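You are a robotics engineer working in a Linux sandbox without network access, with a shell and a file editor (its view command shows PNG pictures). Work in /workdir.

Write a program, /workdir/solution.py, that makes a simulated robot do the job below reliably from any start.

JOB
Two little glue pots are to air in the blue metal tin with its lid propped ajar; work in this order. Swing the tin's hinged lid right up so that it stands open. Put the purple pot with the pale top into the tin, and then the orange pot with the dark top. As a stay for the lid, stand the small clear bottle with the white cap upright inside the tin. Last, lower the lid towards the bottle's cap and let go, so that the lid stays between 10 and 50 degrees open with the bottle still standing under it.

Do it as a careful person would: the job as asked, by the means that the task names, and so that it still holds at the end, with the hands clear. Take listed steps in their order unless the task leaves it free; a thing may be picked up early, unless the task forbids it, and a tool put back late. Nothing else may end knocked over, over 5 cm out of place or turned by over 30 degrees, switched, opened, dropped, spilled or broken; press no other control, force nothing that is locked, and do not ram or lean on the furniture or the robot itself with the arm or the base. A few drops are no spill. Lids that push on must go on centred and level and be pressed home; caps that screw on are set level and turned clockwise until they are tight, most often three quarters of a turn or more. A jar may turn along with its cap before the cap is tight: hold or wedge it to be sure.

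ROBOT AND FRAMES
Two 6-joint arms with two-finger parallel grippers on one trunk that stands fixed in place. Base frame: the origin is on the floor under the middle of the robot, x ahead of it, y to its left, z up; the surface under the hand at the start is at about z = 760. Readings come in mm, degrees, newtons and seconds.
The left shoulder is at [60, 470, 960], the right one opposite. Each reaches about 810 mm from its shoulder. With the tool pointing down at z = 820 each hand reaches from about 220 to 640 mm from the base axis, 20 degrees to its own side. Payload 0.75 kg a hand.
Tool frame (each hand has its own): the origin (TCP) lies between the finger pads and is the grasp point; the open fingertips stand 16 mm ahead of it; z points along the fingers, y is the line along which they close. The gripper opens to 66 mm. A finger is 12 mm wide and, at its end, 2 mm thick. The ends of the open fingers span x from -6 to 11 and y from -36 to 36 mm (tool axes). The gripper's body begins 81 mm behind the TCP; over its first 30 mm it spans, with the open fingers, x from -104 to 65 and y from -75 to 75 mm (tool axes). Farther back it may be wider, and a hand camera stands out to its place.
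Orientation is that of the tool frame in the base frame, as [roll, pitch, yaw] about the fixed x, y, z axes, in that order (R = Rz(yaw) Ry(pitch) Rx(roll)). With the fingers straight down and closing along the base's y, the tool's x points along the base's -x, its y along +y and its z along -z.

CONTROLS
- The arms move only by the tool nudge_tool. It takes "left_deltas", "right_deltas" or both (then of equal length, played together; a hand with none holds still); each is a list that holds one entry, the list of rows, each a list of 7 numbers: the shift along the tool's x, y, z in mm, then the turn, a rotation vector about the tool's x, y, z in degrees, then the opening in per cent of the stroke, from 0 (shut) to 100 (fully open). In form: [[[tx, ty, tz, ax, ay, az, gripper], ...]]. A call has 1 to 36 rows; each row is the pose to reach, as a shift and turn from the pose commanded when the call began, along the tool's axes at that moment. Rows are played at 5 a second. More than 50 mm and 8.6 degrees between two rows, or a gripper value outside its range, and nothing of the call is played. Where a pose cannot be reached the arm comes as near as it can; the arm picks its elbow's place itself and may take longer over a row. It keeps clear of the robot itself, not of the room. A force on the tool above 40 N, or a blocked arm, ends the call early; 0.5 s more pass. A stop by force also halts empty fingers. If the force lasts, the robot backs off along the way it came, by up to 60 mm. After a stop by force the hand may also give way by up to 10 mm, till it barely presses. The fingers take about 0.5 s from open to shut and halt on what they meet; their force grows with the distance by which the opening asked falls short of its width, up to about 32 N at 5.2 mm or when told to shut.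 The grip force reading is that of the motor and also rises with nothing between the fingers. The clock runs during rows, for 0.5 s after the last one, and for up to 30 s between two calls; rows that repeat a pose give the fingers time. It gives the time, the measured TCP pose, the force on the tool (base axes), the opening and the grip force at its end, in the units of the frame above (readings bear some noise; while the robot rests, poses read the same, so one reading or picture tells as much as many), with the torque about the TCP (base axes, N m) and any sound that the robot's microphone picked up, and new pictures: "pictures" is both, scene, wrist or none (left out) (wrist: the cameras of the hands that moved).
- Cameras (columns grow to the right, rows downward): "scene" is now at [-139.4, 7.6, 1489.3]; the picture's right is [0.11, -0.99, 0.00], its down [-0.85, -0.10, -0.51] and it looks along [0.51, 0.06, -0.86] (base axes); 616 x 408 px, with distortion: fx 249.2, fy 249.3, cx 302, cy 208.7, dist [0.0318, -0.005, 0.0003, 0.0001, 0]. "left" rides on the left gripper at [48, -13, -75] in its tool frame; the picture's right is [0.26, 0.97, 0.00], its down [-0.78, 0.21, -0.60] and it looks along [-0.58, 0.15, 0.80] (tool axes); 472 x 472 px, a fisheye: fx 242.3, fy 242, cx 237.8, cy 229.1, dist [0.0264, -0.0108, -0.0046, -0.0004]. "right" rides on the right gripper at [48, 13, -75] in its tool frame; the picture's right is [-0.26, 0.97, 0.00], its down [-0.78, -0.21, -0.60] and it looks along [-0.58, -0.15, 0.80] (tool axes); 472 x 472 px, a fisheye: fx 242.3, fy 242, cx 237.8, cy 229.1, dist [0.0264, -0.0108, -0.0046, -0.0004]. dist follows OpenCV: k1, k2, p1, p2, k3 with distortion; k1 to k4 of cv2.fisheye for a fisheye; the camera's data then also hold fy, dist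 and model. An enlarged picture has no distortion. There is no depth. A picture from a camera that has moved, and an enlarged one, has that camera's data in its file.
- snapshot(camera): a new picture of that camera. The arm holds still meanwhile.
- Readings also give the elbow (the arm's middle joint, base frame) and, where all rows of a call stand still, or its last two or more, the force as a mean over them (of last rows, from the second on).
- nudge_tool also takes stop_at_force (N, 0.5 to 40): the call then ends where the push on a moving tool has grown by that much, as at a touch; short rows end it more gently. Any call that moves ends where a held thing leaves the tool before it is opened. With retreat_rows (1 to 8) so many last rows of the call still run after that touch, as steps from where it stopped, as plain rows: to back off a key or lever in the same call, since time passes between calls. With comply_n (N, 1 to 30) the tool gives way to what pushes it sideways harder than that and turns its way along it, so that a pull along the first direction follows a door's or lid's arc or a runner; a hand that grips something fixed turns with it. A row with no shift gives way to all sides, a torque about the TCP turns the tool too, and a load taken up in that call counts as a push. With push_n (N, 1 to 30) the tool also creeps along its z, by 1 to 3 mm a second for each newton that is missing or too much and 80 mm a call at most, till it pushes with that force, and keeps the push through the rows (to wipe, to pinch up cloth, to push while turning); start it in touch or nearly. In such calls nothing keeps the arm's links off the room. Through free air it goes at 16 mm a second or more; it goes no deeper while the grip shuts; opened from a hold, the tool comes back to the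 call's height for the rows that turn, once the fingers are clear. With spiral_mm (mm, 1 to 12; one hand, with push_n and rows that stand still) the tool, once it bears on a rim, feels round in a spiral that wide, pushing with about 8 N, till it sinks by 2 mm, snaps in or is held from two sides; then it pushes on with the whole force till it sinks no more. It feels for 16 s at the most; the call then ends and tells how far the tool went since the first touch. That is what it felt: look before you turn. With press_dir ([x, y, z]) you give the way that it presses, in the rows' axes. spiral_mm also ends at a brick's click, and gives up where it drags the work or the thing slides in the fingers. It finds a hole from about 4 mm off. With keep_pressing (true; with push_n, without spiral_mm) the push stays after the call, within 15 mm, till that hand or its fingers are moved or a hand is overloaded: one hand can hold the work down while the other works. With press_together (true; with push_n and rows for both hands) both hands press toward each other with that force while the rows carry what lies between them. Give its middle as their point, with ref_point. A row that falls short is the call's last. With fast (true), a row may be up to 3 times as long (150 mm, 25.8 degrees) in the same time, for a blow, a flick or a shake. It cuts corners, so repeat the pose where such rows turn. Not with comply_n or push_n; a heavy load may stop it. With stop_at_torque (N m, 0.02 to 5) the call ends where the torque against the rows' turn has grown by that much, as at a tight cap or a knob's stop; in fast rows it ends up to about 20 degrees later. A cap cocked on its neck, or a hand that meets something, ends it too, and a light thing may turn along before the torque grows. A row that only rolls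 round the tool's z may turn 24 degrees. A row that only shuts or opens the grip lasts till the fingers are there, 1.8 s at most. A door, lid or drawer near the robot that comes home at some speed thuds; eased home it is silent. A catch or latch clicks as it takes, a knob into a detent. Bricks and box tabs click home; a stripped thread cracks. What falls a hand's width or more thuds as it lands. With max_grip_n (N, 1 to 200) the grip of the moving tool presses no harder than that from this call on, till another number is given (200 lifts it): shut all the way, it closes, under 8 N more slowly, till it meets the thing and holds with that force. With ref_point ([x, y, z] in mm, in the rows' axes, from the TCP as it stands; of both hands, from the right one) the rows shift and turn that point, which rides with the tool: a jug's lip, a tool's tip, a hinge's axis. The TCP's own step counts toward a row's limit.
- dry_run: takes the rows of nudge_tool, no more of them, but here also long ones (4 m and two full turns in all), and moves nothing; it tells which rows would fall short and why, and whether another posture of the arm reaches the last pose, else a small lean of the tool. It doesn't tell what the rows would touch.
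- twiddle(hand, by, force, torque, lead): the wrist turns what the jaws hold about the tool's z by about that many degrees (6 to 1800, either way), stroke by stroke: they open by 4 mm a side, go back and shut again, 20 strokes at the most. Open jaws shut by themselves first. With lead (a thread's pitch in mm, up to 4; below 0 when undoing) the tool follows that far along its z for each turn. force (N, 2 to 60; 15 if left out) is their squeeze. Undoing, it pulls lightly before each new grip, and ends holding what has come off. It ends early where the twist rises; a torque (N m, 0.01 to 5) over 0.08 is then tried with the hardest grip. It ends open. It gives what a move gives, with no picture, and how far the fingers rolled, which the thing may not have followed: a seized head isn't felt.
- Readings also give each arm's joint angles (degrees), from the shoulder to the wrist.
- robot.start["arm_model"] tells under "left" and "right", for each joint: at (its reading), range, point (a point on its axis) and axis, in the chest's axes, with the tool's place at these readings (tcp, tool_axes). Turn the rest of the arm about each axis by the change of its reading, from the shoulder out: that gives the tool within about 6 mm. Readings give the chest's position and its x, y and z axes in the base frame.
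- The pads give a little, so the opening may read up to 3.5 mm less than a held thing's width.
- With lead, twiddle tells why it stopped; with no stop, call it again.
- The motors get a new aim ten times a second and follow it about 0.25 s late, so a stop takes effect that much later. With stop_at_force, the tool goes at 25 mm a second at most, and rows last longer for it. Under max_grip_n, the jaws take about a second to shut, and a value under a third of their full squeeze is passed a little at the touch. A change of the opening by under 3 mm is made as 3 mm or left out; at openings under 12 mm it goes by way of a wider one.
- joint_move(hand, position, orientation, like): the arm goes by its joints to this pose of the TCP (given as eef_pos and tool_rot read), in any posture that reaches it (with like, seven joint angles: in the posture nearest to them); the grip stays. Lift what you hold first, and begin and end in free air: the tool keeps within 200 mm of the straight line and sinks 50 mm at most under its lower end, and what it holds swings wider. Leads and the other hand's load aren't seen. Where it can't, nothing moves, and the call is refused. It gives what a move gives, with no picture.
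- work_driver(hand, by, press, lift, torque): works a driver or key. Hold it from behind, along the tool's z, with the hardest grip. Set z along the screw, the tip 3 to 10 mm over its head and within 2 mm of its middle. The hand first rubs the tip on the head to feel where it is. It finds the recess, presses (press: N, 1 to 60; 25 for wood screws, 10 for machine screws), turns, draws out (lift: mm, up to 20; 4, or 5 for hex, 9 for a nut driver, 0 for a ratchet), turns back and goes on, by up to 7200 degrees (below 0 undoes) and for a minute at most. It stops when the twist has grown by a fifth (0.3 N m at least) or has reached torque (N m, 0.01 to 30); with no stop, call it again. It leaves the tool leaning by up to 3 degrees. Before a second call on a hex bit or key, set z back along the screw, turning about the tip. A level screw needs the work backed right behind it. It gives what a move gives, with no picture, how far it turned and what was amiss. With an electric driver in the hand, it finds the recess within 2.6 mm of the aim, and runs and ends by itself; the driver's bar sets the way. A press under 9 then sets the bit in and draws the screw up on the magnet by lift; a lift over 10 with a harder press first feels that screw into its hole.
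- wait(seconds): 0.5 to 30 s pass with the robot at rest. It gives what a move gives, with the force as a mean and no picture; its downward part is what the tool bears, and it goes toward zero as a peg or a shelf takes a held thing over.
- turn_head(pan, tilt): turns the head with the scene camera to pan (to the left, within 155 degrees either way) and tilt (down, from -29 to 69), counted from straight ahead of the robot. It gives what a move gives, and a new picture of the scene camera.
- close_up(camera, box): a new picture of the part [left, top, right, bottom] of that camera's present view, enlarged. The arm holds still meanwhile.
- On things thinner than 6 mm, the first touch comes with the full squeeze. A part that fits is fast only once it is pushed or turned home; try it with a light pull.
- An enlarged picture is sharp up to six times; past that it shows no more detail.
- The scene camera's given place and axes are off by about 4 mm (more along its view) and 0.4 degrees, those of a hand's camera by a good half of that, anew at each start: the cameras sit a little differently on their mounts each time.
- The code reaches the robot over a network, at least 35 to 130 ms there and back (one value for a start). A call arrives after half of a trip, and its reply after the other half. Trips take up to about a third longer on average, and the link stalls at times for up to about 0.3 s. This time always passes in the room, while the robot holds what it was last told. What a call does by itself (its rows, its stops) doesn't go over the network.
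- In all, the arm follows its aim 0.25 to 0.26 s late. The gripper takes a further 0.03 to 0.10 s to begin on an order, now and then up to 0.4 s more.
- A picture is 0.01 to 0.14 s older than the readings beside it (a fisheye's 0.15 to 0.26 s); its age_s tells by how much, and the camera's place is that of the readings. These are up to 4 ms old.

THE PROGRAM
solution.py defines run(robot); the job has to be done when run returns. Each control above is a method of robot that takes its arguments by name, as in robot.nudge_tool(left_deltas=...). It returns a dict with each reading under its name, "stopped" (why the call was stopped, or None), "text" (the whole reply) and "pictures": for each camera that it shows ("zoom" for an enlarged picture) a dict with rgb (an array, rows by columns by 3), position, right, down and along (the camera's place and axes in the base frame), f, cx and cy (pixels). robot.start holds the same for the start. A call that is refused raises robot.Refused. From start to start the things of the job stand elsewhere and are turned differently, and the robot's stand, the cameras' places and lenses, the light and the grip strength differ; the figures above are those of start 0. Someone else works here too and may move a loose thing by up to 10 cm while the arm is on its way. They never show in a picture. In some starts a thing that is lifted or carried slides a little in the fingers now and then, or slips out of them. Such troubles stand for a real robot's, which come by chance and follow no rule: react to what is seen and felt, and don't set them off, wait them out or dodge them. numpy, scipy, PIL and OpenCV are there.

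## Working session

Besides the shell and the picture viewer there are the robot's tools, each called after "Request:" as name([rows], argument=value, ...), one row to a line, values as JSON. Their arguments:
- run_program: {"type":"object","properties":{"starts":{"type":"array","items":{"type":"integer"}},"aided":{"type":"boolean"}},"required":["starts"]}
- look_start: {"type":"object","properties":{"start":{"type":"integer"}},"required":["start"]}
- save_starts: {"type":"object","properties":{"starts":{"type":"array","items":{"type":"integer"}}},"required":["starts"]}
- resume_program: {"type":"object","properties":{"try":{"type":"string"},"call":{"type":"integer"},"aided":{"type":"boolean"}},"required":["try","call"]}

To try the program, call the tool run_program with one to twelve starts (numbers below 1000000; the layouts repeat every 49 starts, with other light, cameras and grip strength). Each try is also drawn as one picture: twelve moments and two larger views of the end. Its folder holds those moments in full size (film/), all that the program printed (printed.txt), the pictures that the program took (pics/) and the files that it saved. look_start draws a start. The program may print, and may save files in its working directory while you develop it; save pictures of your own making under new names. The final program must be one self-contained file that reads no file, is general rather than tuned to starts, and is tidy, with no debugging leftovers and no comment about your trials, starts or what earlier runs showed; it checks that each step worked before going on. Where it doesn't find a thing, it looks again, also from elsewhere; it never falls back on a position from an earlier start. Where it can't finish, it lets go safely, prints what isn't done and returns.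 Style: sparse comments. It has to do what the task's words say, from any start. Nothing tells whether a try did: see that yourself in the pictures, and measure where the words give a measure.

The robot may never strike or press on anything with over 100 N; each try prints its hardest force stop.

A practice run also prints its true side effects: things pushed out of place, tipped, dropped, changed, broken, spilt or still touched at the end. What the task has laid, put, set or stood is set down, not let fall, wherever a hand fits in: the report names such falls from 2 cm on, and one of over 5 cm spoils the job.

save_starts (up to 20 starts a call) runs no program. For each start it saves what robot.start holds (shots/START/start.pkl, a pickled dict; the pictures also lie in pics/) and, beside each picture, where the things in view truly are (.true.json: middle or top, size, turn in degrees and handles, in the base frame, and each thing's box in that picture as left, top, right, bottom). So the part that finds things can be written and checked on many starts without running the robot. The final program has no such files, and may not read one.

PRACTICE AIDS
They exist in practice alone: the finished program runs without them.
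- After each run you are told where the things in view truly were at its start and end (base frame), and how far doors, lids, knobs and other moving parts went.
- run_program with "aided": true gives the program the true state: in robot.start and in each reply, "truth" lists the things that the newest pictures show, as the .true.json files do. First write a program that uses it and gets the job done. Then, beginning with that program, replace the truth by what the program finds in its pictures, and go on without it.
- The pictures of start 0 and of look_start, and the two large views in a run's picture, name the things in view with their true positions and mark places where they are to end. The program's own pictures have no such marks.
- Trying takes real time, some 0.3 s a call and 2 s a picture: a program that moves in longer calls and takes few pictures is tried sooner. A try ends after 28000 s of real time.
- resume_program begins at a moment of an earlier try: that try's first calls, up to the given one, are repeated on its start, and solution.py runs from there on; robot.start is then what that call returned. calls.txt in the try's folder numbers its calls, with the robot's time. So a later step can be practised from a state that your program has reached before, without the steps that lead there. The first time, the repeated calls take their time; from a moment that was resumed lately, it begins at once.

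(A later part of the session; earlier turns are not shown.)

View /workdir/pics/m1.png

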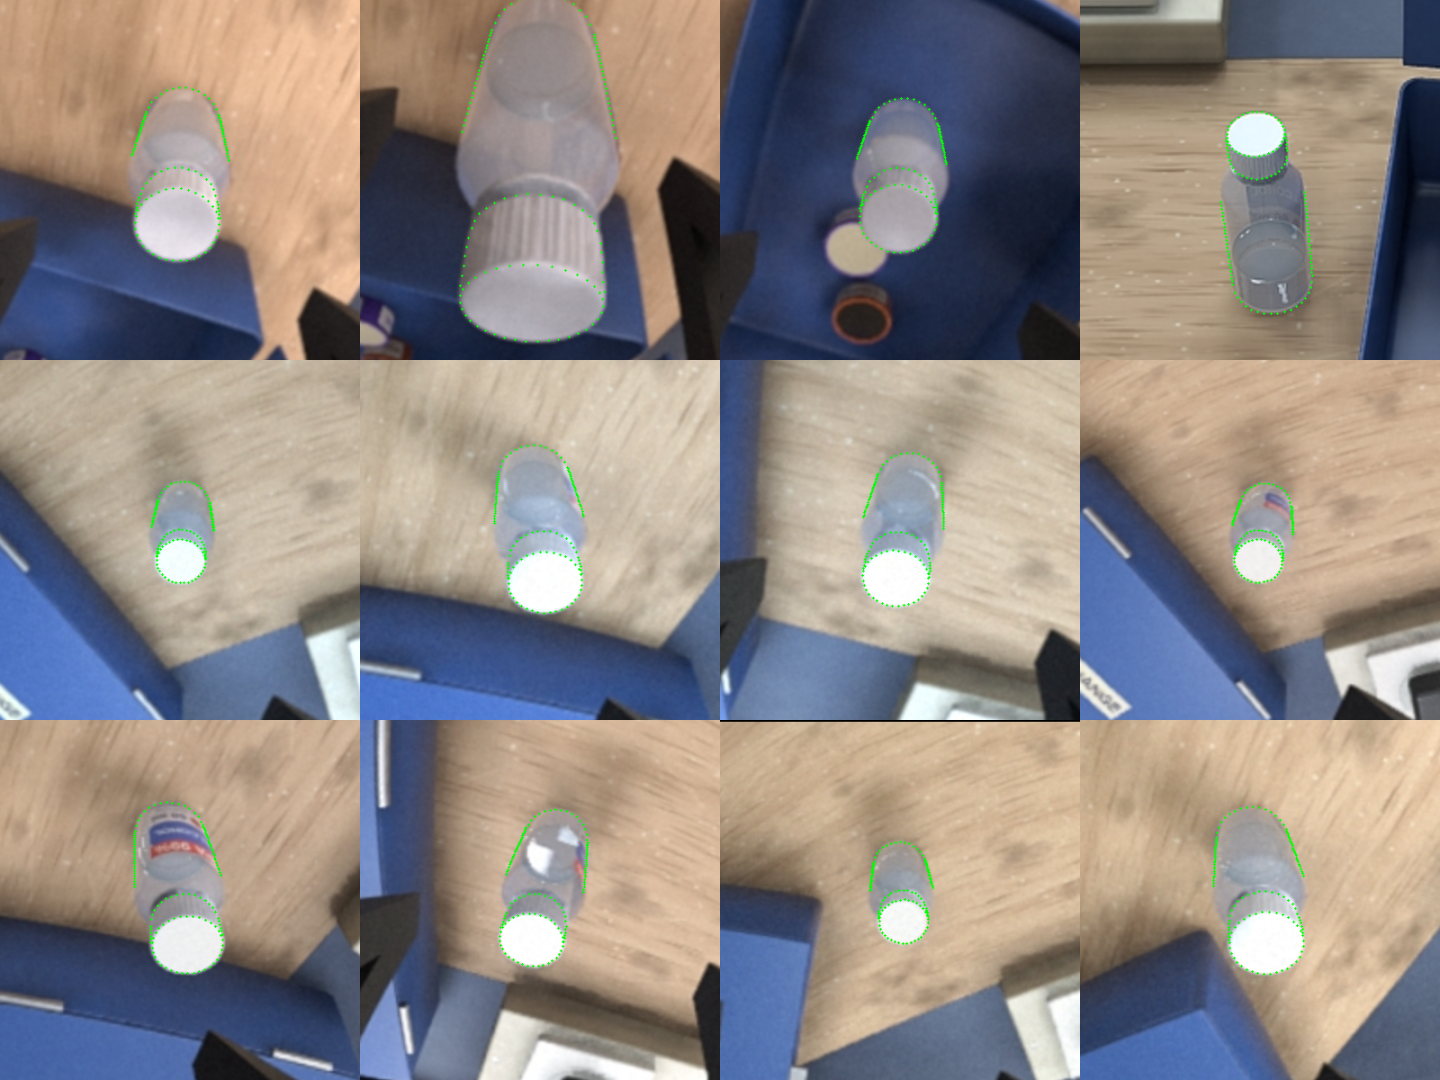

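```bash
cd /workdir/dev; ls; wc -l p*.py devwrap.py; cat p1_geom.py
```

```text
a1.py
a2.py
a3.py
a4.py
a5.py
a6.py
base0.py
dev.sh
devwrap.py
e1.py
e2.py
e3.py
e4.py
e5.py
kin0.py
lib.py
mk.sh
p1_geom.py
p2_view.py
p3_robot.py
p4_plan.py
p5_job.py
reg0.py
replay.py
show.py
sim0.py
t1.py
t10.py
t11.py
t2.py
t3.py
t4.py
t5.py
t6.py
t7.py
t8.py
t9.py
  213 p1_geom.py
  381 p2_view.py
  232 p3_robot.py
  278 p4_plan.py
  288 p5_job.py
   44 devwrap.py
 1436 total
"""Air two glue pots in a tin whose lid is propped ajar on a bottle.

Millimetres, degrees and newtons throughout. The world frame is the base frame as the
scene camera sees it; each hand finds its true pose in it from the grain of the bench.
A hand pose is (x, y, z, heading, lean, tilt): the jaws close across the heading, and the
fingers lean from the vertical towards the heading and tilt to its left.
"""
from contextlib import suppress
from copy import copy
from dataclasses import astuple, dataclass, replace
from functools import cache, partial

import cv2
import numpy as np
from scipy.optimize import least_squares
from scipy.sparse import csr_matrix
from scipy.sparse.csgraph import dijkstra
from scipy.spatial import cKDTree
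from scipy.spatial.transform import Rotation

BENCH_Z = 760.0
WORK_LOW, WORK_HIGH = np.array([225.0, -620.0]), np.array([570.0, 620.0])

TIN_HALF = np.array([120.0, 85.0])
TIN_FLOOR_Z, TIN_RIM_Z = BENCH_Z + 4, BENCH_Z + 70
HINGE_Y, HINGE_Z = 87.0, BENCH_Z + 71
LID_BOX = np.array([[-120.0, 2, 0], [120, 172, 2]])
TAB_BOX = np.array([[-25.0, 172, -0.5], [25, 185, 2.5]])
LABEL_BOX = np.array([[-30.0, 76, 2], [30, 98, 2]])
TIN_BOX = np.array([[*-TIN_HALF, BENCH_Z], [*TIN_HALF, TIN_RIM_Z]])
LID_OPEN, PROPPED = 105.0, (10.0, 50.0)
THING_RADIUS = 17.0
BOTTLE_PARTS = [(THING_RADIUS, 0.5, 62), (11.5, 85, 99)]
CARRY_LEANS = np.array([-30.0, -15, 0, 10, 20, 28, 35, 42, 55])
TAB_WIDTH, TAB_PINCH, TAB_VIEW = 50.0, (0.0, 183.5, 1.0), 40.0

UPPER_ARM, FOREARM, HAND_LENGTH = np.array([59.55, 0.0, 300.0]), 300.0, 199.7
TOOL_AXES = np.array([[0.0, 0, 1], [0, 1, 0], [-1, 0, 0]])
JOINT_RANGE = np.array([[-120.0, -98, 15, -160, 12, -160], [120, 64, 180, 160, 118, 160]])
REACH = 598.0
TRAVEL_RADIUS = 9.0
SIGHTING_POSES = [(310, 280, 960, 0, 0), (340, 200, 940, 70, 15), (320, 120, 950, -80, 10),
                  (330, 60, 1020, -30, 35), (350, 170, 940, 120, -15), (300, 250, 930, -120, -10)]
POSE_SCALE = np.array([1, 1, 1, 1.5, 2.5, 2.5])
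FOREARM_BALLS = [(0.1, 42), (0.2, 42), (0.3, 42), (0.4, 40), (0.5, 30), (0.6, 28), (0.7, 28), (0.8, 30), (0.9, 42), (1, 50)]
FULL_OPENING, RELEASE_OPENING = 66.0, 48.0
TIP, TIP_HALF_WIDTH, FINGER_TAPER = np.array([3.3, 0.0, 16.0]), 5.1, np.array([-0.29, 0.23])


class Trouble(Exception):
    """A step that did not work out."""


def turn(axis, degrees):
    """Rotation matrices about the x (0), y (1) or z (2) axis."""
    a = np.radians(degrees)
    i, j = (axis + 1) % 3, (axis + 2) % 3
    R = np.zeros(np.shape(a) + (3, 3))
    R[..., axis, axis] = 1
    R[..., i, i] = R[..., j, j] = np.cos(a)
    R[..., j, i], R[..., i, j] = np.sin(a), -np.sin(a)
    return R


def rigid(R, p):
    T = np.zeros(np.shape(R)[:-2] + (4, 4))
    T[..., :3, :3], T[..., :3, 3], T[..., 3, 3] = R, p, 1
    return T


def from_twist(x):
    return rigid(Rotation.from_rotvec(x[3:6], degrees=True).as_matrix(), x[:3])


def twist_between(A, B):
    """Shift and rotation vector that take A to B, in the outer frame."""
    R = B[..., :3, :3] @ np.swapaxes(A[..., :3, :3], -1, -2)
    spin = Rotation.from_matrix(R).as_rotvec(degrees=True)
    return np.concatenate([B[..., :3, 3] - A[..., :3, 3], spin], -1)


def apply(T, points):
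    return np.asarray(points, float) @ np.swapaxes(T[..., :3, :3], -1, -2) + T[..., None, :3, 3]


def norm(v):
    return np.linalg.norm(v, axis=-1)


def wrap(degrees):
    return (degrees + 180) % 360 - 180


def bearing(v):
    return np.degrees(np.arctan2(v[..., 1], v[..., 0]))


def grid(*axes):
    return np.stack(np.meshgrid(*axes, indexing="ij"), -1).reshape(-1, len(axes))


def tool_frame(pose):
    pose = np.asarray(pose, float)
    R = turn(2, pose[..., 3]) @ turn(1, -pose[..., 4]) @ turn(0, pose[..., 5]) @ np.diag([-1.0, 1, -1])
    return rigid(R, pose[..., :3])


def pose_with(tool_point, at, heading, lean, tilt=0.0):
    """The hand pose that puts a point of the tool at a place."""
    at = np.asarray(at, float)
    pose = np.stack(np.broadcast_arrays(at[..., 0], at[..., 1], at[..., 2], heading, lean, tilt), -1)
    pose[..., :3] -= (tool_frame(pose)[..., :3, :3] @ np.asarray(tool_point)[..., None])[..., 0]
    return pose


def shifted(pose, x=0.0, y=0.0, z=0.0):
    return pose + np.array([x, y, z, 0, 0, 0])


def backed(pose, distance):
    out = np.array(pose, float)
    out[..., :3] -= distance * tool_frame(pose)[..., :3, 2]
    return out


def forward(shoulder, q):
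    upper = turn(2, q[..., 0]) @ turn(1, q[..., 1])
    fore = upper @ turn(1, q[..., 2] - 90)
    R = fore @ turn(0, q[..., 3]) @ turn(1, q[..., 4]) @ turn(0, q[..., 5]) @ TOOL_AXES
    return rigid(R, shoulder + upper @ UPPER_ARM + FOREARM * fore[..., 0] + HAND_LENGTH * R[..., 2])


def inverse(shoulder, T):
    """Joint angles (elbow up, wrist bent down), elbow and wrist. Out of reach, the arm is straight."""
    wrist = T[..., :3, 3] - HAND_LENGTH * T[..., :3, 2]
    w = wrist - shoulder
    out, span, upper = norm(w[..., :2]), norm(w), norm(UPPER_ARM)
    rise = np.arctan2(w[..., 2], out)
    rise = rise + np.arccos(np.clip((upper**2 + span**2 - FOREARM**2) / (2 * upper * span), -1, 1))
    dip = np.degrees(np.arctan2(upper * np.sin(rise) - w[..., 2], out - upper * np.cos(rise)))
    q0 = bearing(w)
    q1 = np.degrees(np.arctan2(UPPER_ARM[2], UPPER_ARM[0]) - rise)
    M = turn(1, -dip) @ turn(2, -q0) @ T[..., :3, :3] @ TOOL_AXES.T
    q3 = np.degrees(np.arctan2(M[..., 1, 0], -M[..., 2, 0]))
    q4 = np.degrees(np.arccos(np.clip(M[..., 0, 0], -1, 1)))
    q5 = np.degrees(np.arctan2(M[..., 0, 1], M[..., 0, 2]))
    elbow = shoulder + turn(2, q0) @ turn(1, q1) @ UPPER_ARM
    return np.stack([q0, q1, dip - q1 + 90, q3, q4, q5], -1), elbow, wrist


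@dataclass
class Tin:
    """The tin's x runs along the hinge and its y towards it; the lid's y points from hinge to tab."""
    x: float
    y: float
    yaw: float
    angle: float = 0.0

    def body(self):
        return rigid(turn(2, self.yaw), [self.x, self.y, 0])

    def lid(self, angle=None):
        angle = self.angle if angle is None else angle
        return self.body() @ rigid(turn(2, 180) @ turn(0, angle), [0, HINGE_Y, HINGE_Z])

    def local(self, xy):
        return (np.asarray(xy) - [self.x, self.y]) @ turn(2, self.yaw)[:2, :2]

    def outside_by(self, xy):
        return (np.abs(self.local(xy)) - TIN_HALF).max(-1)


@dataclass(eq=False)
class Thing:
    """A cylinder with a round top; foot is the middle of its base.

    rim_hue weighs the logarithms of red, green and blue so that a pot's rim stands out.
    """
    name: str
    height: float
    top_radius: float
    rim_hue: tuple
    grip_height: float
    grip_depth: float
    grip_force: float
    least_score: float
    foot: np.ndarray = None
    stowed: bool = False

    def solid(self, foot=None):
        foot = self.foot if foot is None else foot
        return solid(np.eye(4), foot, foot + [0, 0, self.height], THING_RADIUS)

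    def hull(self):
        rim = THING_RADIUS * turn(2, np.arange(0, 360, 30))[..., 0]
        return self.foot + np.r_[rim, rim + [0, 0, self.height]]

    def pose(self, foot, heading, lean):
        return pose_with(TIP - [0, 0, self.grip_depth], foot + [0, 0, self.grip_height], heading, lean)

    def load(self, lean):
        """Balls round the thing in the frame of the tool that holds it."""
        balls = chain((0, 0, 10, 23), (0, 0, self.height - 8, 23))
        into_tool = np.linalg.inv(tool_frame(self.pose(np.zeros(3), 0, lean)))
        return np.c_[apply(into_tool, balls[:, :3]), balls[:, 3]]


def job_things():
    return [Thing("purple pot", 18, 15.4, (0.5, -1, 0.5), 11.5, 7, 18, 0.6),
            Thing("orange pot", 18, 15.4, (1, -0.75, -0.25), 11.5, 7, 18, 0.6),
            Thing("bottle", 99, 11.2, None, 57, 12, 15, 0.82)]
```

```bash
cd /workdir/dev; cat p2_view.py
```

```text
class View:
    """A picture with its lens and the camera's frame in the world."""

    def __init__(self, picture, frame=None):
        self.rgb = np.asarray(picture["rgb"], np.float32)
        axes = np.column_stack([picture["right"], picture["down"], picture["along"]])
        given = rigid(Rotation.from_matrix(axes).as_matrix(), picture["position"])
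        self.frame = given if frame is None else frame
        self.focal = np.array([picture["f"], picture.get("fy", picture["f"])], float)
        self.centre = np.array([picture["cx"], picture["cy"]], float)
        self.model, self.k = picture.get("model"), picture.get("dist")
        self.clear = np.zeros(self.rgb.shape[:2], np.float32)
        self.clear[2:-2, 2:-2] = 1

    @property
    def eye(self):
        return self.frame[:3, 3]

    def project(self, points):
        d = (np.asarray(points, float) - self.eye) @ self.frame[:3, :3]
        if self.model == "fisheye":
            r = np.hypot(d[..., 0], d[..., 1]) + 1e-9
            t = np.arctan2(r, d[..., 2])
            bent = np.where(t < 1.0, t * np.polyval([*self.k[3::-1], 1], t * t), 3 * t)
            xy = d[..., :2] * (bent / r)[..., None]
        else:
            xy = d[..., :2] / np.maximum(d[..., 2:], 1e-3)
            if self.model:
                r2 = np.minimum((xy**2).sum(-1, keepdims=True), 4)
                xy = xy * (1 + r2 * (self.k[0] + r2 * self.k[1]))
        return xy * self.focal + self.centre

    def pixels_per_mm(self, points):
        return self.focal[0] / norm(np.asarray(points) - self.eye)

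    def sees(self, points):
        return sample(self.clear, self.project(points)) > 0.99

    def hide(self, points, grow=7):
        """Leave out the part of the picture that a convex body covers."""
        uv = np.clip(self.project(points), -3000, 3000).astype(np.int32)
        hull = cv2.convexHull(uv)
        cv2.fillConvexPoly(self.clear, hull, 0)
        cv2.polylines(self.clear, [hull], True, 0, grow)

    def from_above(self, xs, ys, z):
        """The picture laid onto a level plane, indexed [x, y], and where that is valid."""
        uv = self.project(grid(xs, ys, [z]).reshape(len(xs), len(ys), 3))
        return sample(self.rgb, uv), sample(self.clear, uv) > 0.99


def sample(image, uv):
    flat = np.clip(uv, -1e4, 1e4).reshape(-1, 2).astype(np.float32)
    count, width = len(flat), 1024
    flat = np.pad(flat, ((0, width - count % width), (0, 0))).reshape(-1, width, 2)
    values = cv2.remap(image, flat, None, cv2.INTER_LINEAR)
    return values.reshape(-1, *image.shape[2:])[:count].reshape(uv.shape[:-1] + image.shape[2:])


def blur(image, sigma):
    return cv2.GaussianBlur(image, (0, 0), sigma)


def peak_offset(before, at, after):
    return np.clip(0.5 * (after - before) / np.maximum(2 * at - before - after, 1e-9), -1, 1)


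class BenchMap:
    """The grain of the wooden bench at 1 mm a pixel, against which cameras are located."""
    XS, YS = np.arange(200.0, 510), np.arange(-640.0, 640)

    def __init__(self, views):
        self.camera = views[0].frame
        layers = [self.grain(view, self.YS) for view in views]
        cover = sum(mask for _, mask in layers)
        self.texture = sum(texture for texture, _ in layers) / np.maximum(cover, 1)
        self.wood = np.minimum(cover, 1)

    def grain(self, view, ys):
        rgb, valid = view.from_above(self.XS, ys, BENCH_Z)
        red, _, blue = np.moveaxis(blur(rgb, 1), -1, 0)
        wood = valid & (red > 1.04 * blue) & (red < 2.4 * blue) & (red > 40)
        mask = cv2.erode(wood.astype(np.float32), np.ones((5, 5)))
        light = np.log(rgb.mean(2) + 5) * mask
        fine, broad = (blur(light, s) / (blur(mask, s) + 1e-4) for s in (1, 6))
        return np.clip(fine - broad, -0.06, 0.06) * mask, mask

    def is_bare(self, points):
        return sample(blur(self.wood, 18), (points[:, :2] - [self.XS[0], self.YS[0]])[:, ::-1]) > 0.9

    def matches(self, view, search, half):
        """Pairs of bench points: where a patch seems to be, and where the map has it."""
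        reach = min(1.9 * (view.eye[2] - BENCH_Z) + 60, 1100)
        first, last = np.searchsorted(self.YS, view.eye[1] + np.array([-reach, reach]))
        if last - first < 4 * half:
            return np.zeros((2, 0, 3))
        texture, mask = self.grain(view, self.YS[first:last])
        pairs = []
        for i, j in grid(np.arange(half, len(self.XS) - half, 14), np.arange(first + half, last - half, 14)):
            seems = np.array([self.XS[i], self.YS[j], BENCH_Z])
            own = np.s_[i - half:i + half + 1, j - first - half:j - first + half + 1]
            if norm(seems - view.eye) > reach or mask[own].mean() < 0.85:
                continue
            if self.wood[i - half:i + half + 1, j - half:j + half + 1].mean() < 0.6:
                continue
            a, b = max(0, i - half - search), max(0, j - half - search)
            area = self.texture[a:i + half + search + 1, b:j + half + search + 1]
            score = cv2.matchTemplate(area, texture[own], cv2.TM_CCOEFF_NORMED)
            _, best, _, (v, u) = cv2.minMaxLoc(score)
            if best > 0.45 and 0 < u < score.shape[0] - 1 and 0 < v < score.shape[1] - 1:
                x = self.XS[a + half + u] + peak_offset(*score[u - 1:u + 2, v])
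                y = self.YS[b + half + v] + peak_offset(*score[u, v - 1:v + 2])
                pairs.append((seems, (x, y, BENCH_Z)))
        return np.reshape(pairs, (-1, 2, 3)).swapaxes(0, 1)

    def locate(self, view, search):
        """Gives rays in the camera's axes and the bench points they meet, or None if the grain is not found."""
        view = copy(view)
        for radius, half in ((search, 20), (8, 16), (4, 14)):
            seems, truly = self.matches(view, radius, half)
            if len(seems) < 20:
                return None
            frame, rays = view.frame, (seems - view.eye) @ view.frame[:3, :3]
            x = np.zeros(6)
            for scale in (radius / 3, radius / 8, 0):
                fit = least_squares(lambda x: (on_bench(frame @ from_twist(x), rays) - truly[:, :2]).ravel(),
                                    x, loss="cauchy", f_scale=max(scale, 0.6))
                x = fit.x
            view.frame = frame @ from_twist(x)
        good = norm(fit.fun.reshape(-1, 2)) < 1.2
        if good.sum() < 20 or good.mean() < 0.7:
            return None
        some = np.flatnonzero(good)[np.linspace(0, good.sum() - 1, min(good.sum(), 40)).astype(int)]
        return rays[some], truly[some]


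def on_bench(camera, rays):
    d, eye = rays @ camera[:3, :3].T, camera[:3, 3]
    return eye[:2] + d[:, :2] * (BENCH_Z - eye[2]) / d[:, 2:]


def edge_normals(view, points, tangents):
    uv = view.project(points)
    along = view.project(points + 0.5 * tangents) - uv
    return uv, along[..., ::-1] * [1, -1] / (norm(along)[..., None] + 1e-9)


def fit_edges(view, model, start, slack, reaches, image=None):
    """Move a model's outline onto the picture's edges.

    model(x) gives outline points and tangents; it is shown the first x, too, to settle which are visible.
    Gives x and, for each point, whether it is in view and whether it has found an edge.
    """
    image = blur(np.sqrt(view.rgb) if image is None else image, 0.7).reshape(*view.clear.shape, -1)
    x = start = np.array(start, float)
    for reach in reaches:
        outline = model(x)
        points, tangents = outline(x)
        uv, normal = edge_normals(view, points, tangents)
        scale = view.pixels_per_mm(points)
        span = np.maximum(reach * scale, 2.0)
        steps = span[:, None] * np.linspace(-1, 1, 8 * int(span.max(initial=2) / 2) + 1)
        probes = uv[:, None] + steps[..., None] * normal[:, None]
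        across = normal[:, None] * 0.75
        strength = norm(sum(sample(image, probes + side + across) - sample(image, probes + side - across)
                            for side in np.multiply.outer([-2, 0, 2], across[..., ::-1] * [1, -1]))
                        .reshape(*steps.shape, -1)) / 3
        in_view = (sample(view.clear, probes) > 0.99).all(1)
        best = (strength * (1 - 0.5 * (steps / span[:, None]) ** 2)).argmax(1)
        rows, k = np.arange(len(uv)), np.clip(best, 1, steps.shape[1] - 2)
        offset = steps[rows, k] + peak_offset(*(strength[rows, k + d] for d in (-1, 0, 1))) * np.diff(steps)[:, 0]
        found = in_view & (best == k) & (strength[rows, k] > 0.3)
        edge = uv + offset[:, None] * normal
        weight = found * np.minimum(strength[rows, k], 1)

        def misses(x):
            return ((view.project(outline(x)[0]) - edge) * normal).sum(1)

        for _ in range(3):
            robust = weight / np.hypot(1, misses(x) / np.maximum(span / 3, 0.8))
            x = least_squares(lambda x: np.r_[misses(x) * robust, (x - start) / slack], x, max_nfev=8).x
    return x, in_view, found & (np.abs(misses(x)) < np.maximum(1.2 * scale, 1.2))


def line_points(a, b, spacing, trim=2.0):
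    a, b = np.array(a, float), np.array(b, float)
    length = norm(b - a)
    t = np.linspace(trim, length - trim, max(2, round(length / spacing)))
    return np.stack([a + np.outer(t, b - a) / length, np.tile((b - a) / length, (len(t), 1))])


def box_outline(box, eye, spacing):
    """Points and tangents on the silhouette of a box, seen from eye in the box's own frame."""
    facing = np.array([eye < box[0], eye > box[1]])
    parts = [np.zeros((2, 0, 3))]
    for axis in range(3):
        i, j = (axis + 1) % 3, (axis + 2) % 3
        for a, b in grid([0, 1], [0, 1]):
            if facing[a, i] != facing[b, j] and box[1, axis] - box[0, axis] > 8:
                ends = box.copy()
                ends[:, i], ends[:, j] = box[a, i], box[b, j]
                parts.append(line_points(*ends, spacing))
    return np.concatenate(parts, 1)


def behind_box(box, eye, points):
    with np.errstate(divide="ignore", invalid="ignore"):
        t = (box[:, None] - eye) / (points - eye)
    enter, leave = t.min(0).max(1), t.max(0).min(1)
    return (enter < leave) & (leave > 0) & (enter < 1 - 1 / norm(points - eye))


def tin_outline(tin, eye):
    """The edges that show from eye: a function of the tin's state, and each point's part."""
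    body, lid = tin.body(), tin.lid()
    body_eye, lid_eye = (apply(np.linalg.inv(T), [eye])[0] for T in (body, lid))
    parts = {"lid": box_outline(LID_BOX, lid_eye, 7), "tab": box_outline(TAB_BOX, lid_eye, 2.5)}
    parts["tab"] = parts["tab"][:, parts["tab"][0, :, 1] > TAB_BOX[0, 1] + 1]
    if lid_eye[2] > 0.2 * norm(lid_eye):
        parts["label"] = box_outline(LABEL_BOX, lid_eye, 5)
    walls = []
    for axis, sign in grid([0, 1], [-1, 1]):
        ends = np.array([-TIN_HALF + 10, TIN_HALF - 10])
        ends[:, axis] = sign * TIN_HALF[axis]
        if sign * body_eye[axis] > TIN_HALF[axis] + 15:
            walls.append(line_points(*np.c_[ends, [BENCH_Z] * 2], 14))
        if tin.angle > 8:
            walls.append(line_points(*np.c_[ends, [TIN_RIM_Z] * 2], 7))
    if walls:
        parts["body"] = np.concatenate(walls, 1)
    names = np.concatenate([[name] * part.shape[1] for name, part in parts.items()])
    local = np.concatenate(list(parts.values()), 1)

    def outline(state):
        frames = np.where((names == "body")[:, None, None], state.body(), state.lid())
        points, tangents = (frames[:, :3, :3] @ local[..., None])[..., 0]
        return points + frames[:, :3, 3], tangents

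    world = outline(tin)[0]
    in_lid, in_body = (apply(np.linalg.inv(T), world) for T in (lid, body))
    hidden = behind_box(LID_BOX + [[0, 0, 0.8], [0, 0, -0.8]], lid_eye, in_lid) & (names != "lid")
    hidden |= behind_box(TAB_BOX + [[-1], [1]], lid_eye, in_lid) & (names != "tab")
    hidden |= behind_box(TIN_BOX + [[1], [-1]], body_eye, in_body)
    names, local = names[~hidden], local[:, ~hidden]
    return outline, names


def fit_tin(view, tin, slack, reaches):
    """Refine a tin. Gives it and, for each part in view, the share of its outline that was found."""
    names = []

    def model(x):
        outline, names[:] = tin_outline(Tin(*x), view.eye)
        return lambda x: outline(Tin(*x))

    x, in_view, found = fit_edges(view, model, astuple(tin), np.array(slack), reaches)
    parts = {str(name): in_view & (np.array(names) == name) for name in set(names)} | {"all": in_view}
    return Tin(*x.tolist()), {name: float(found[part].mean()) for name, part in parts.items() if part.sum() >= 8}


def blueness(rgb):
    red, green, blue = np.moveaxis(rgb + 8, -1, 0)
    return np.clip((np.log(blue / red) - 0.25) / 0.25, 0, 1) * (green > 0.95 * red)


def shut_tin_guesses(view, count=3):
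    """Places where a blue rectangle of the lid's size, with a label in its middle, lies at the lid's height."""
    step = 4.0
    xs, ys = np.arange(120, 800, step), np.arange(-720, 720, step)
    rgb, _ = view.from_above(xs, ys, HINGE_Z + LID_BOX[1, 2])
    light = np.log(rgb[..., 2] + 20)
    blue = blueness(rgb) * np.exp(-blur(np.abs(light - blur(light, 1.5)), 1) / 0.1)
    blue *= np.clip(rgb[..., 2] / np.percentile(rgb[..., 2], 60), 0, 1)
    offsets = grid(*[np.arange(-42, 43) * step] * 2).reshape(85, 85, 2)
    yaws, scores = np.arange(0, 180, 4.0), []
    for yaw in yaws:
        local = np.abs(Tin(0, 0, yaw).local(offsets))
        out = (local - TIN_HALF).max(-1)
        label = (local < (LABEL_BOX[1, :2] - LABEL_BOX[0, :2]) / 2).all(-1)
        zones = ((out < -16) & ~label, 0.6), ((out < 0) & (out >= -16), 0.8), ((out >= 0) & (out < 16), -0.8), (label, -0.4)
        scores.append(cv2.filter2D(blue.astype(np.float32), -1, sum(w * z / z.sum() for z, w in zones)))
    scores, guesses = np.array(scores), []
    scores[:, (xs < 260) | (xs > 640)] = -9
    for _ in range(count):
        k, i, j = np.unravel_index(scores.argmax(), scores.shape)
        guesses.append(Tin(xs[i], ys[j], yaws[k]))
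        scores[:, max(0, i - 12):i + 12, max(0, j - 12):j + 12] = -9
    return guesses


def with_tab_in_front(view, tin):
    """Of the two ways round, the one whose tab lies on something pale."""
    spots = grid(np.linspace(-20, 20, 9), TAB_BOX[0, 1] + np.array([4.0, 8]), TAB_BOX[1:, 2])
    ways = tin, replace(tin, yaw=wrap(tin.yaw + 180))

    def paleness(way):
        tab, left, right = (np.median(sample(view.rgb, view.project(apply(way.lid(), spots + [dx, 0, 0]))).min(1))
                            for dx in (0, -50, 50))
        return tab - min(left, right)
    return max(ways, key=paleness)


def shifted_tin_guesses(view, tin, count=4):
    """Places near a tin's last one where its outline lies on edges."""
    image = blur(np.log(view.rgb + 20), 1)
    slopes = [np.clip(cv2.Sobel(image, -1, *d) / 0.3, -1, 1) for d in ((1, 0), (0, 1))]
    spread = 3 * view.pixels_per_mm([tin.x, tin.y, TIN_RIM_Z])
    edges = [blur(norm(np.cos(a) * slopes[0] + np.sin(a) * slopes[1]).astype(np.float32), spread)
             for a in np.arange(8) * np.pi / 8]
    edges = np.array(edges) - np.mean(edges, 0)
    outline, _ = tin_outline(tin, view.eye)
    shifts, guesses = grid(*[np.arange(-114.0, 115, 6)] * 2, [0]), []
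    for yaw in tin.yaw + np.arange(-30, 31, 3):
        points, tangents = outline(replace(tin, yaw=yaw))
        sector = np.round(bearing(edge_normals(view, points, tangents)[1]) / 22.5).astype(int) % 8
        u, v = np.moveaxis(np.clip(view.project(points + shifts[:, None]), 0, np.array(image.shape[1::-1]) - 1).astype(int), -1, 0)
        score = edges[sector, v, u].mean(1)
        dx, dy, _ = shifts[score.argmax()]
        guesses.append((score.max(), Tin(tin.x + dx, tin.y + dy, yaw, tin.angle)))
    return [guess for _, guess in sorted(guesses, key=lambda pair: -pair[0])[:count]]


def find_tops(view, thing, low, high, floor_z):
    """Places within a rectangle where the thing's round top shows: (score, foot), the best first."""
    logs = np.log(view.rgb + 10)
    hue = (logs.min(2) if thing.rim_hue is None else logs @ thing.rim_hue).astype(np.float32)
    border, r = 25, thing.top_radius
    xs, ys = (np.arange(a - border, b + border + 0.5) for a, b in zip(low, high))
    points = grid(xs, ys, [floor_z + thing.height]).reshape(len(xs), len(ys), 3)
    hue = blur(hue, max(0.3, 0.35 * view.pixels_per_mm(points[::10, ::10]).max()))
    flat = np.where(view.sees(points), sample(hue, view.project(points)), np.float32("nan"))

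    def at(radius, direction):
        dx, dy = radius * direction[:2] + border
        size = len(ys) - 2 * border, len(xs) - 2 * border
        return cv2.warpAffine(flat, np.array([[1, 0, -dy], [0, 1, -dx]]), size)

    total, count = 0, 0
    for d in turn(2, np.arange(0, 360, 15))[..., 0]:
        if thing.rim_hue is None:
            contrast = (np.minimum(at(r - 1.3, d), at(r - 7, d)) - at(r + 1.3, d)) / 0.15
        else:
            rim = at(r + 0.8, d)
            contrast = np.minimum(rim - np.maximum(at(r - 2, d), at(r - 8, d)), 2 * (rim - at(r + 6, d) + 0.03)) / 0.1
        total, count = total + np.tanh(np.nan_to_num(contrast)), count + np.isfinite(contrast)
    score, found = total / np.maximum(count, 16), []
    smooth = np.pad(blur(score, 1.0), 1, "edge")
    while len(found) < 3 and score.max() > 0.25:
        i, j = np.unravel_index(np.where(score > 0.25, smooth[1:-1, 1:-1], -1).argmax(), score.shape)
        offset = peak_offset(*smooth[i:i + 3, j + 1]), peak_offset(*smooth[i + 1, j:j + 3])
        found.append((float(score[i, j]), np.r_[np.add(low, (i, j)) + offset, floor_z]))
        score[max(0, i - 20):i + 20, max(0, j - 20):j + 20] = 0
    return sorted(found, key=lambda hit: -hit[0])


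def bottle_outline(eye):
    """Points and tangents on the bottle's edges that show from eye, all in the bottle's own frame."""
    outward = turn(2, np.arange(0, 360, 10))[..., 0]
    parts = []
    for radius, low, high in BOTTLE_PARTS:
        facing = outward @ eye > radius
        arcs = [(low, facing | (eye[2] < low))] + [(high, facing | (eye[2] > high))] * (radius < THING_RADIUS)
        for height, shows in arcs:
            parts.append(np.stack([(radius - 0.3) * outward + [0, 0, height], outward @ turn(2, 90).T])[:, shows])
        if norm(eye[:2]) > 2 * radius:
            for side in (-1, 1):
                edge = radius * turn(2, bearing(eye) + side * np.degrees(np.arccos(radius / norm(eye[:2]))))[:, 0]
                parts.append(line_points(edge + [0, 0, low], edge + [0, 0, high], 2.5))
    return np.concatenate(parts, 1)


def fit_bottle(view, frame, slack, reaches):
    """Refine the bottle's frame; slack is a twist in its own axes. Gives it and the share of edges found."""
    def model(x):
        points, tangents = bottle_outline(apply(np.linalg.inv(frame @ from_twist(x)), [view.eye])[0])
        return lambda x: (apply(frame @ from_twist(x), points), tangents @ (frame @ from_twist(x))[:3, :3].T)

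    x, in_view, found = fit_edges(view, model, np.zeros(6), np.array(slack), reaches)
    return frame @ from_twist(x), found.sum() / max(in_view.sum(), 0.5 * len(found))
```

```bash
cd /workdir/dev; cat p3_robot.py
```

```text
class Head:
    """The scene camera."""
    SLACK = np.array([5, 5, 8, 0.5, 0.5, 0.5])

    def __init__(self, robot):
        self.robot = robot
        self.error = np.zeros(6)
        self.picture = robot.start["pictures"]["scene"]

    def view(self, picture):
        view = View(picture)
        view.frame = view.frame @ from_twist(self.error)
        return view

    def turn(self, pan, tilt):
        self.picture = self.robot.turn_head(pan=pan, tilt=tilt)["pictures"]["scene"]

    def whole(self):
        return self.view(self.robot.snapshot(camera="scene")["pictures"]["scene"])

    def zoom_picture(self, points):
        view = self.view(self.picture)
        uv = view.project(points).reshape(-1, 2)
        size = np.array(view.clear.shape[::-1])
        half = np.minimum(max((np.ptp(uv, axis=0) / size).max(), 1 / 6), 1) * size / 2
        middle = np.clip((uv.min(0) + uv.max(0)) / 2, half, size - half)
        box = [int(v) for v in np.r_[middle - half, middle + half]]
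        return self.robot.close_up(camera="scene", box=box)["pictures"]["zoom"]

    def zoom(self, points):
        return self.view(self.zoom_picture(points))


def finger_corners(opening, sign):
    """Corners of a convex body round one finger, in the tool's frame."""
    corners = []
    for back, wider in ((0, 0), (60, 10), (75, 0)):
        xs = TIP[0] + TIP_HALF_WIDTH * np.array([-1, 1]) + FINGER_TAPER * back + [0, wider]
        corners.append(grid(xs, sign * (opening / 2 + np.array([0, 2 + min(0.4 * back, 24)])), [TIP[2] - back]))
    return np.concatenate(corners)


def fingertip_outline():
    low, high = TIP[0] - TIP_HALF_WIDTH, TIP[0] + TIP_HALF_WIDTH
    lines = []
    for sign in (-1, 1):
        a, b = (np.array([x, sign * (FULL_OPENING / 2 + 0.4), TIP[2]]) for x in (low, high))
        lines += [line_points(a, b, 1, 1.5),
                  line_points(a, a + 30 * np.array([FINGER_TAPER[0], sign * 0.06, -1]), 2, 1.5),
                  line_points(b, b + 25 * np.array([FINGER_TAPER[1], sign * 0.36, -1]), 2, 1.5)]
    return np.concatenate(lines, 1)


class Hand:
    """One arm, moved by true poses: allows for its joints' offsets, friction and sag."""
    FRICTION = np.array([0.08, 0.85, 0.38, 0.12, 0.2, 0.2])
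    SLACK = np.array([1.5, 0.7, 0.7, 3, 3, 3, 2, 2, 2, 0.25, 0.25, 0.25])

    def __init__(self, robot, side):
        self.robot, self.side = robot, side
        self.reading = robot.start
        self.shoulder = np.round(np.add(robot.start["chest position"], robot.start["arm_model"][side]["point"][1]))
        self.mount = np.linalg.inv(self.read_frame()) @ View(robot.start["pictures"][side]).frame
        self.error = np.zeros(12)
        self.sightings = []
        self.grip = 100.0
        self.pose = self.holding = None
        self.rest = np.array([300, np.sign(self.shoulder[1]) * 500, 1100, 0, 0, 0])
        self.rest_command()

    def rest_command(self, joints=None):
        self.command = self.joints if joints is None else joints
        self.play = np.zeros(6)
        self.bias = np.zeros(6)

    def read_frame(self):
        R = Rotation.from_euler("xyz", self.reading[self.side + "_tool_rot"], degrees=True).as_matrix()
        return rigid(R, self.reading[self.side + "_eef_pos"])

    @property
    def joints(self):
        return inverse(self.shoulder, self.read_frame())[0]

    @property
    def opening(self):
        return self.reading[self.side + "_grip_width"]

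    def frame(self, joints=None, error=None):
        """Where the tool truly is."""
        joints = self.joints if joints is None else joints
        error = self.error if error is None else error
        return forward(self.shoulder + error[6:9], joints + error[:6])

    def camera(self, joints=None, error=None):
        error = self.error if error is None else error
        twist = from_twist(np.r_[0, 0, 0, error[9:]])
        twist[:3, 3] = TIP - twist[:3, :3] @ TIP
        return self.frame(joints, error) @ twist @ self.mount

    def posture(self, poses):
        """Joint readings, elbow and wrist for true poses."""
        joints, elbow, wrist = inverse(self.shoulder + self.error[6:9], tool_frame(poses))
        return joints - self.error[:6], elbow, wrist

    def miss(self):
        return self.pose[:3] - self.frame()[:3, 3]

    def jump(self, pose):
        """Go to a pose in free air by the joints, which also makes the commanded pose known."""
        joints = self.posture(pose)[0]
        frame = forward(self.shoulder, joints)
        angles = Rotation.from_matrix(frame[:3, :3]).as_euler("xyz", degrees=True)
        self.reading = self.robot.joint_move(hand=self.side, position=frame[:3, 3].tolist(), orientation=angles.tolist())
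        self.rest_command(joints)
        self.pose = np.array(pose, float)

    def play_rows(self, aims, **options):
        """Command joint aims, adding rows where two lie too far apart."""
        rows, last = [], self.command
        for aim in aims:
            gap = twist_between(*forward(self.shoulder, np.array([last, aim])))
            rows += list(np.linspace(last, aim, 2 + int(max(norm(gap[:3]) / 42, norm(gap[3:]) / 7.5)))[1:])
            last = aim
        for part in np.array_split(rows, -(-len(rows) // 36)):
            steps = np.linalg.inv(forward(self.shoulder, self.command)) @ forward(self.shoulder, part)
            deltas = np.c_[twist_between(np.eye(4), steps), np.full(len(steps), self.grip)]
            self.reading = self.robot.nudge_tool(**{self.side + "_deltas": [deltas.tolist()]}, **options)
            self.command = part[-1]
            if self.reading["stopped"]:
                self.rest_command()
                raise Trouble(f"the {self.side} hand was stopped: {self.reading['stopped']}")

    def step(self, poses, in_air):
        """One call through closely spaced poses, each joint led by its friction. In air, the sag is learnt."""
        last, aims = self.joints, []
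        for wanted in self.posture(poses)[0]:
            self.play = np.clip(self.play + (wanted - last) / 0.06, -1, 1)
            aims.append(wanted + self.FRICTION * self.play - self.bias)
            last = wanted
        self.pose = poses[-1]
        self.play_rows(aims + aims[-1:])
        if norm(self.miss()) > 25:
            raise Trouble(f"the {self.side} hand is held back")
        if in_air:
            self.bias = np.clip(self.bias + np.clip(self.joints - last, -0.8, 0.8), -2.5, 2.5)

    def follow(self, corners, spacing=20.0, in_air=True, rows=18):
        poses = polyline(unwound(self.shoulder, [self.pose, *corners]), spacing)
        for part in np.array_split(poses, -(-len(poses) // rows)):
            self.step(part, in_air)
            if self.holding and self.opening < self.holding - 6:
                raise Trouble(f"the {self.side} hand has lost its hold")

    def settle(self, tolerance=1.2):
        for _ in range(4):
            if norm(self.miss()) > tolerance:
                self.follow([self.pose])

    def set_grip(self, opening, **options):
        self.grip = 100 * opening / FULL_OPENING
        self.play_rows([self.command] * 6, **options)

    def grasp(self, width, force):
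        self.set_grip(0, max_grip_n=force)
        if not width - 4 < self.opening < width + 2.5:
            raise Trouble(f"the {self.side} hand closed to {self.opening:.0f} mm instead of {width:.0f}")
        self.holding = width

    def release(self, opening):
        self.holding = None
        self.set_grip(opening)

    def picture(self):
        return self.robot.snapshot(camera=self.side)["pictures"][self.side]

    def view(self, picture):
        view = View(picture, self.camera())
        for sign in (-1, 1):
            view.hide(apply(self.frame(), finger_corners(self.opening, sign)))
        return view

    def find_fingertips(self, pictures):
        """Fix the camera's place on the hand from where the open fingers show."""
        view = View(pictures[0], self.mount)
        image = np.mean([4 * np.log(View(picture).rgb.max(2) + 10) for picture in pictures], 0)
        points, tangents = fingertip_outline()
        shift, _, found = fit_edges(view, lambda _: lambda x: (points - x, tangents), np.zeros(3), 10, (8, 4, 2, 1), image)
        if found.mean() > 0.7:
            self.mount = rigid(view.frame[:3, :3], view.eye + shift)
        return found.mean() > 0.7

    def sight(self, picture, bench):
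        """Keep what a picture shows of the bench's grain, and refit the arm's errors."""
        seen = bench.locate(self.view(picture), 16 if len(self.sightings) > 2 else 40)
        if seen is None:
            return False
        rays, points = seen
        tool, here = self.frame(), on_bench(self.camera(), rays)
        wobbles = np.diag([0.5, 0.5, 0.5, 0.15, 0.15, 0.1])
        J = np.transpose([(on_bench(tool @ from_twist(w) @ np.linalg.inv(tool) @ self.camera(), rays) - here).ravel()
                          for w in wobbles])
        whiten = np.linalg.inv(np.linalg.cholesky(J @ J.T + 0.4**2 * np.eye(len(J))))
        self.sightings.append((self.joints, rays, apply(np.linalg.inv(bench.camera), points), whiten))
        self.error = least_squares(self.misfit, self.error, args=(bench.camera,), x_scale=self.SLACK).x
        return True

    def misfit(self, error, scene_camera):
        parts = [whiten @ (on_bench(self.camera(joints, error), rays) - on_bench(scene_camera, scene_rays)).ravel()
                 for joints, rays, scene_rays, whiten in self.sightings]
        return np.concatenate([*parts, error / self.SLACK])

    def look(self, bench):
        picture = self.picture()
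        self.sight(picture, bench)
        return self.view(picture)


def calibrate_scene(head, hands, bench):
    """Fit the scene camera's own error together with those of the arms."""
    given = bench.camera @ np.linalg.inv(from_twist(head.error))

    def misfit(x):
        camera = given @ from_twist(x[:6])
        return np.concatenate([x[:6] / head.SLACK] + [h.misfit(e, camera) for h, e in zip(hands, x[6:].reshape(-1, 12))])

    x = np.concatenate([head.error] + [hand.error for hand in hands])
    x = least_squares(misfit, x, x_scale=np.concatenate([head.SLACK] + [hand.SLACK for hand in hands])).x
    head.error = x[:6]
    for hand, error in zip(hands, x[6:].reshape(-1, 12)):
        hand.error = error
```

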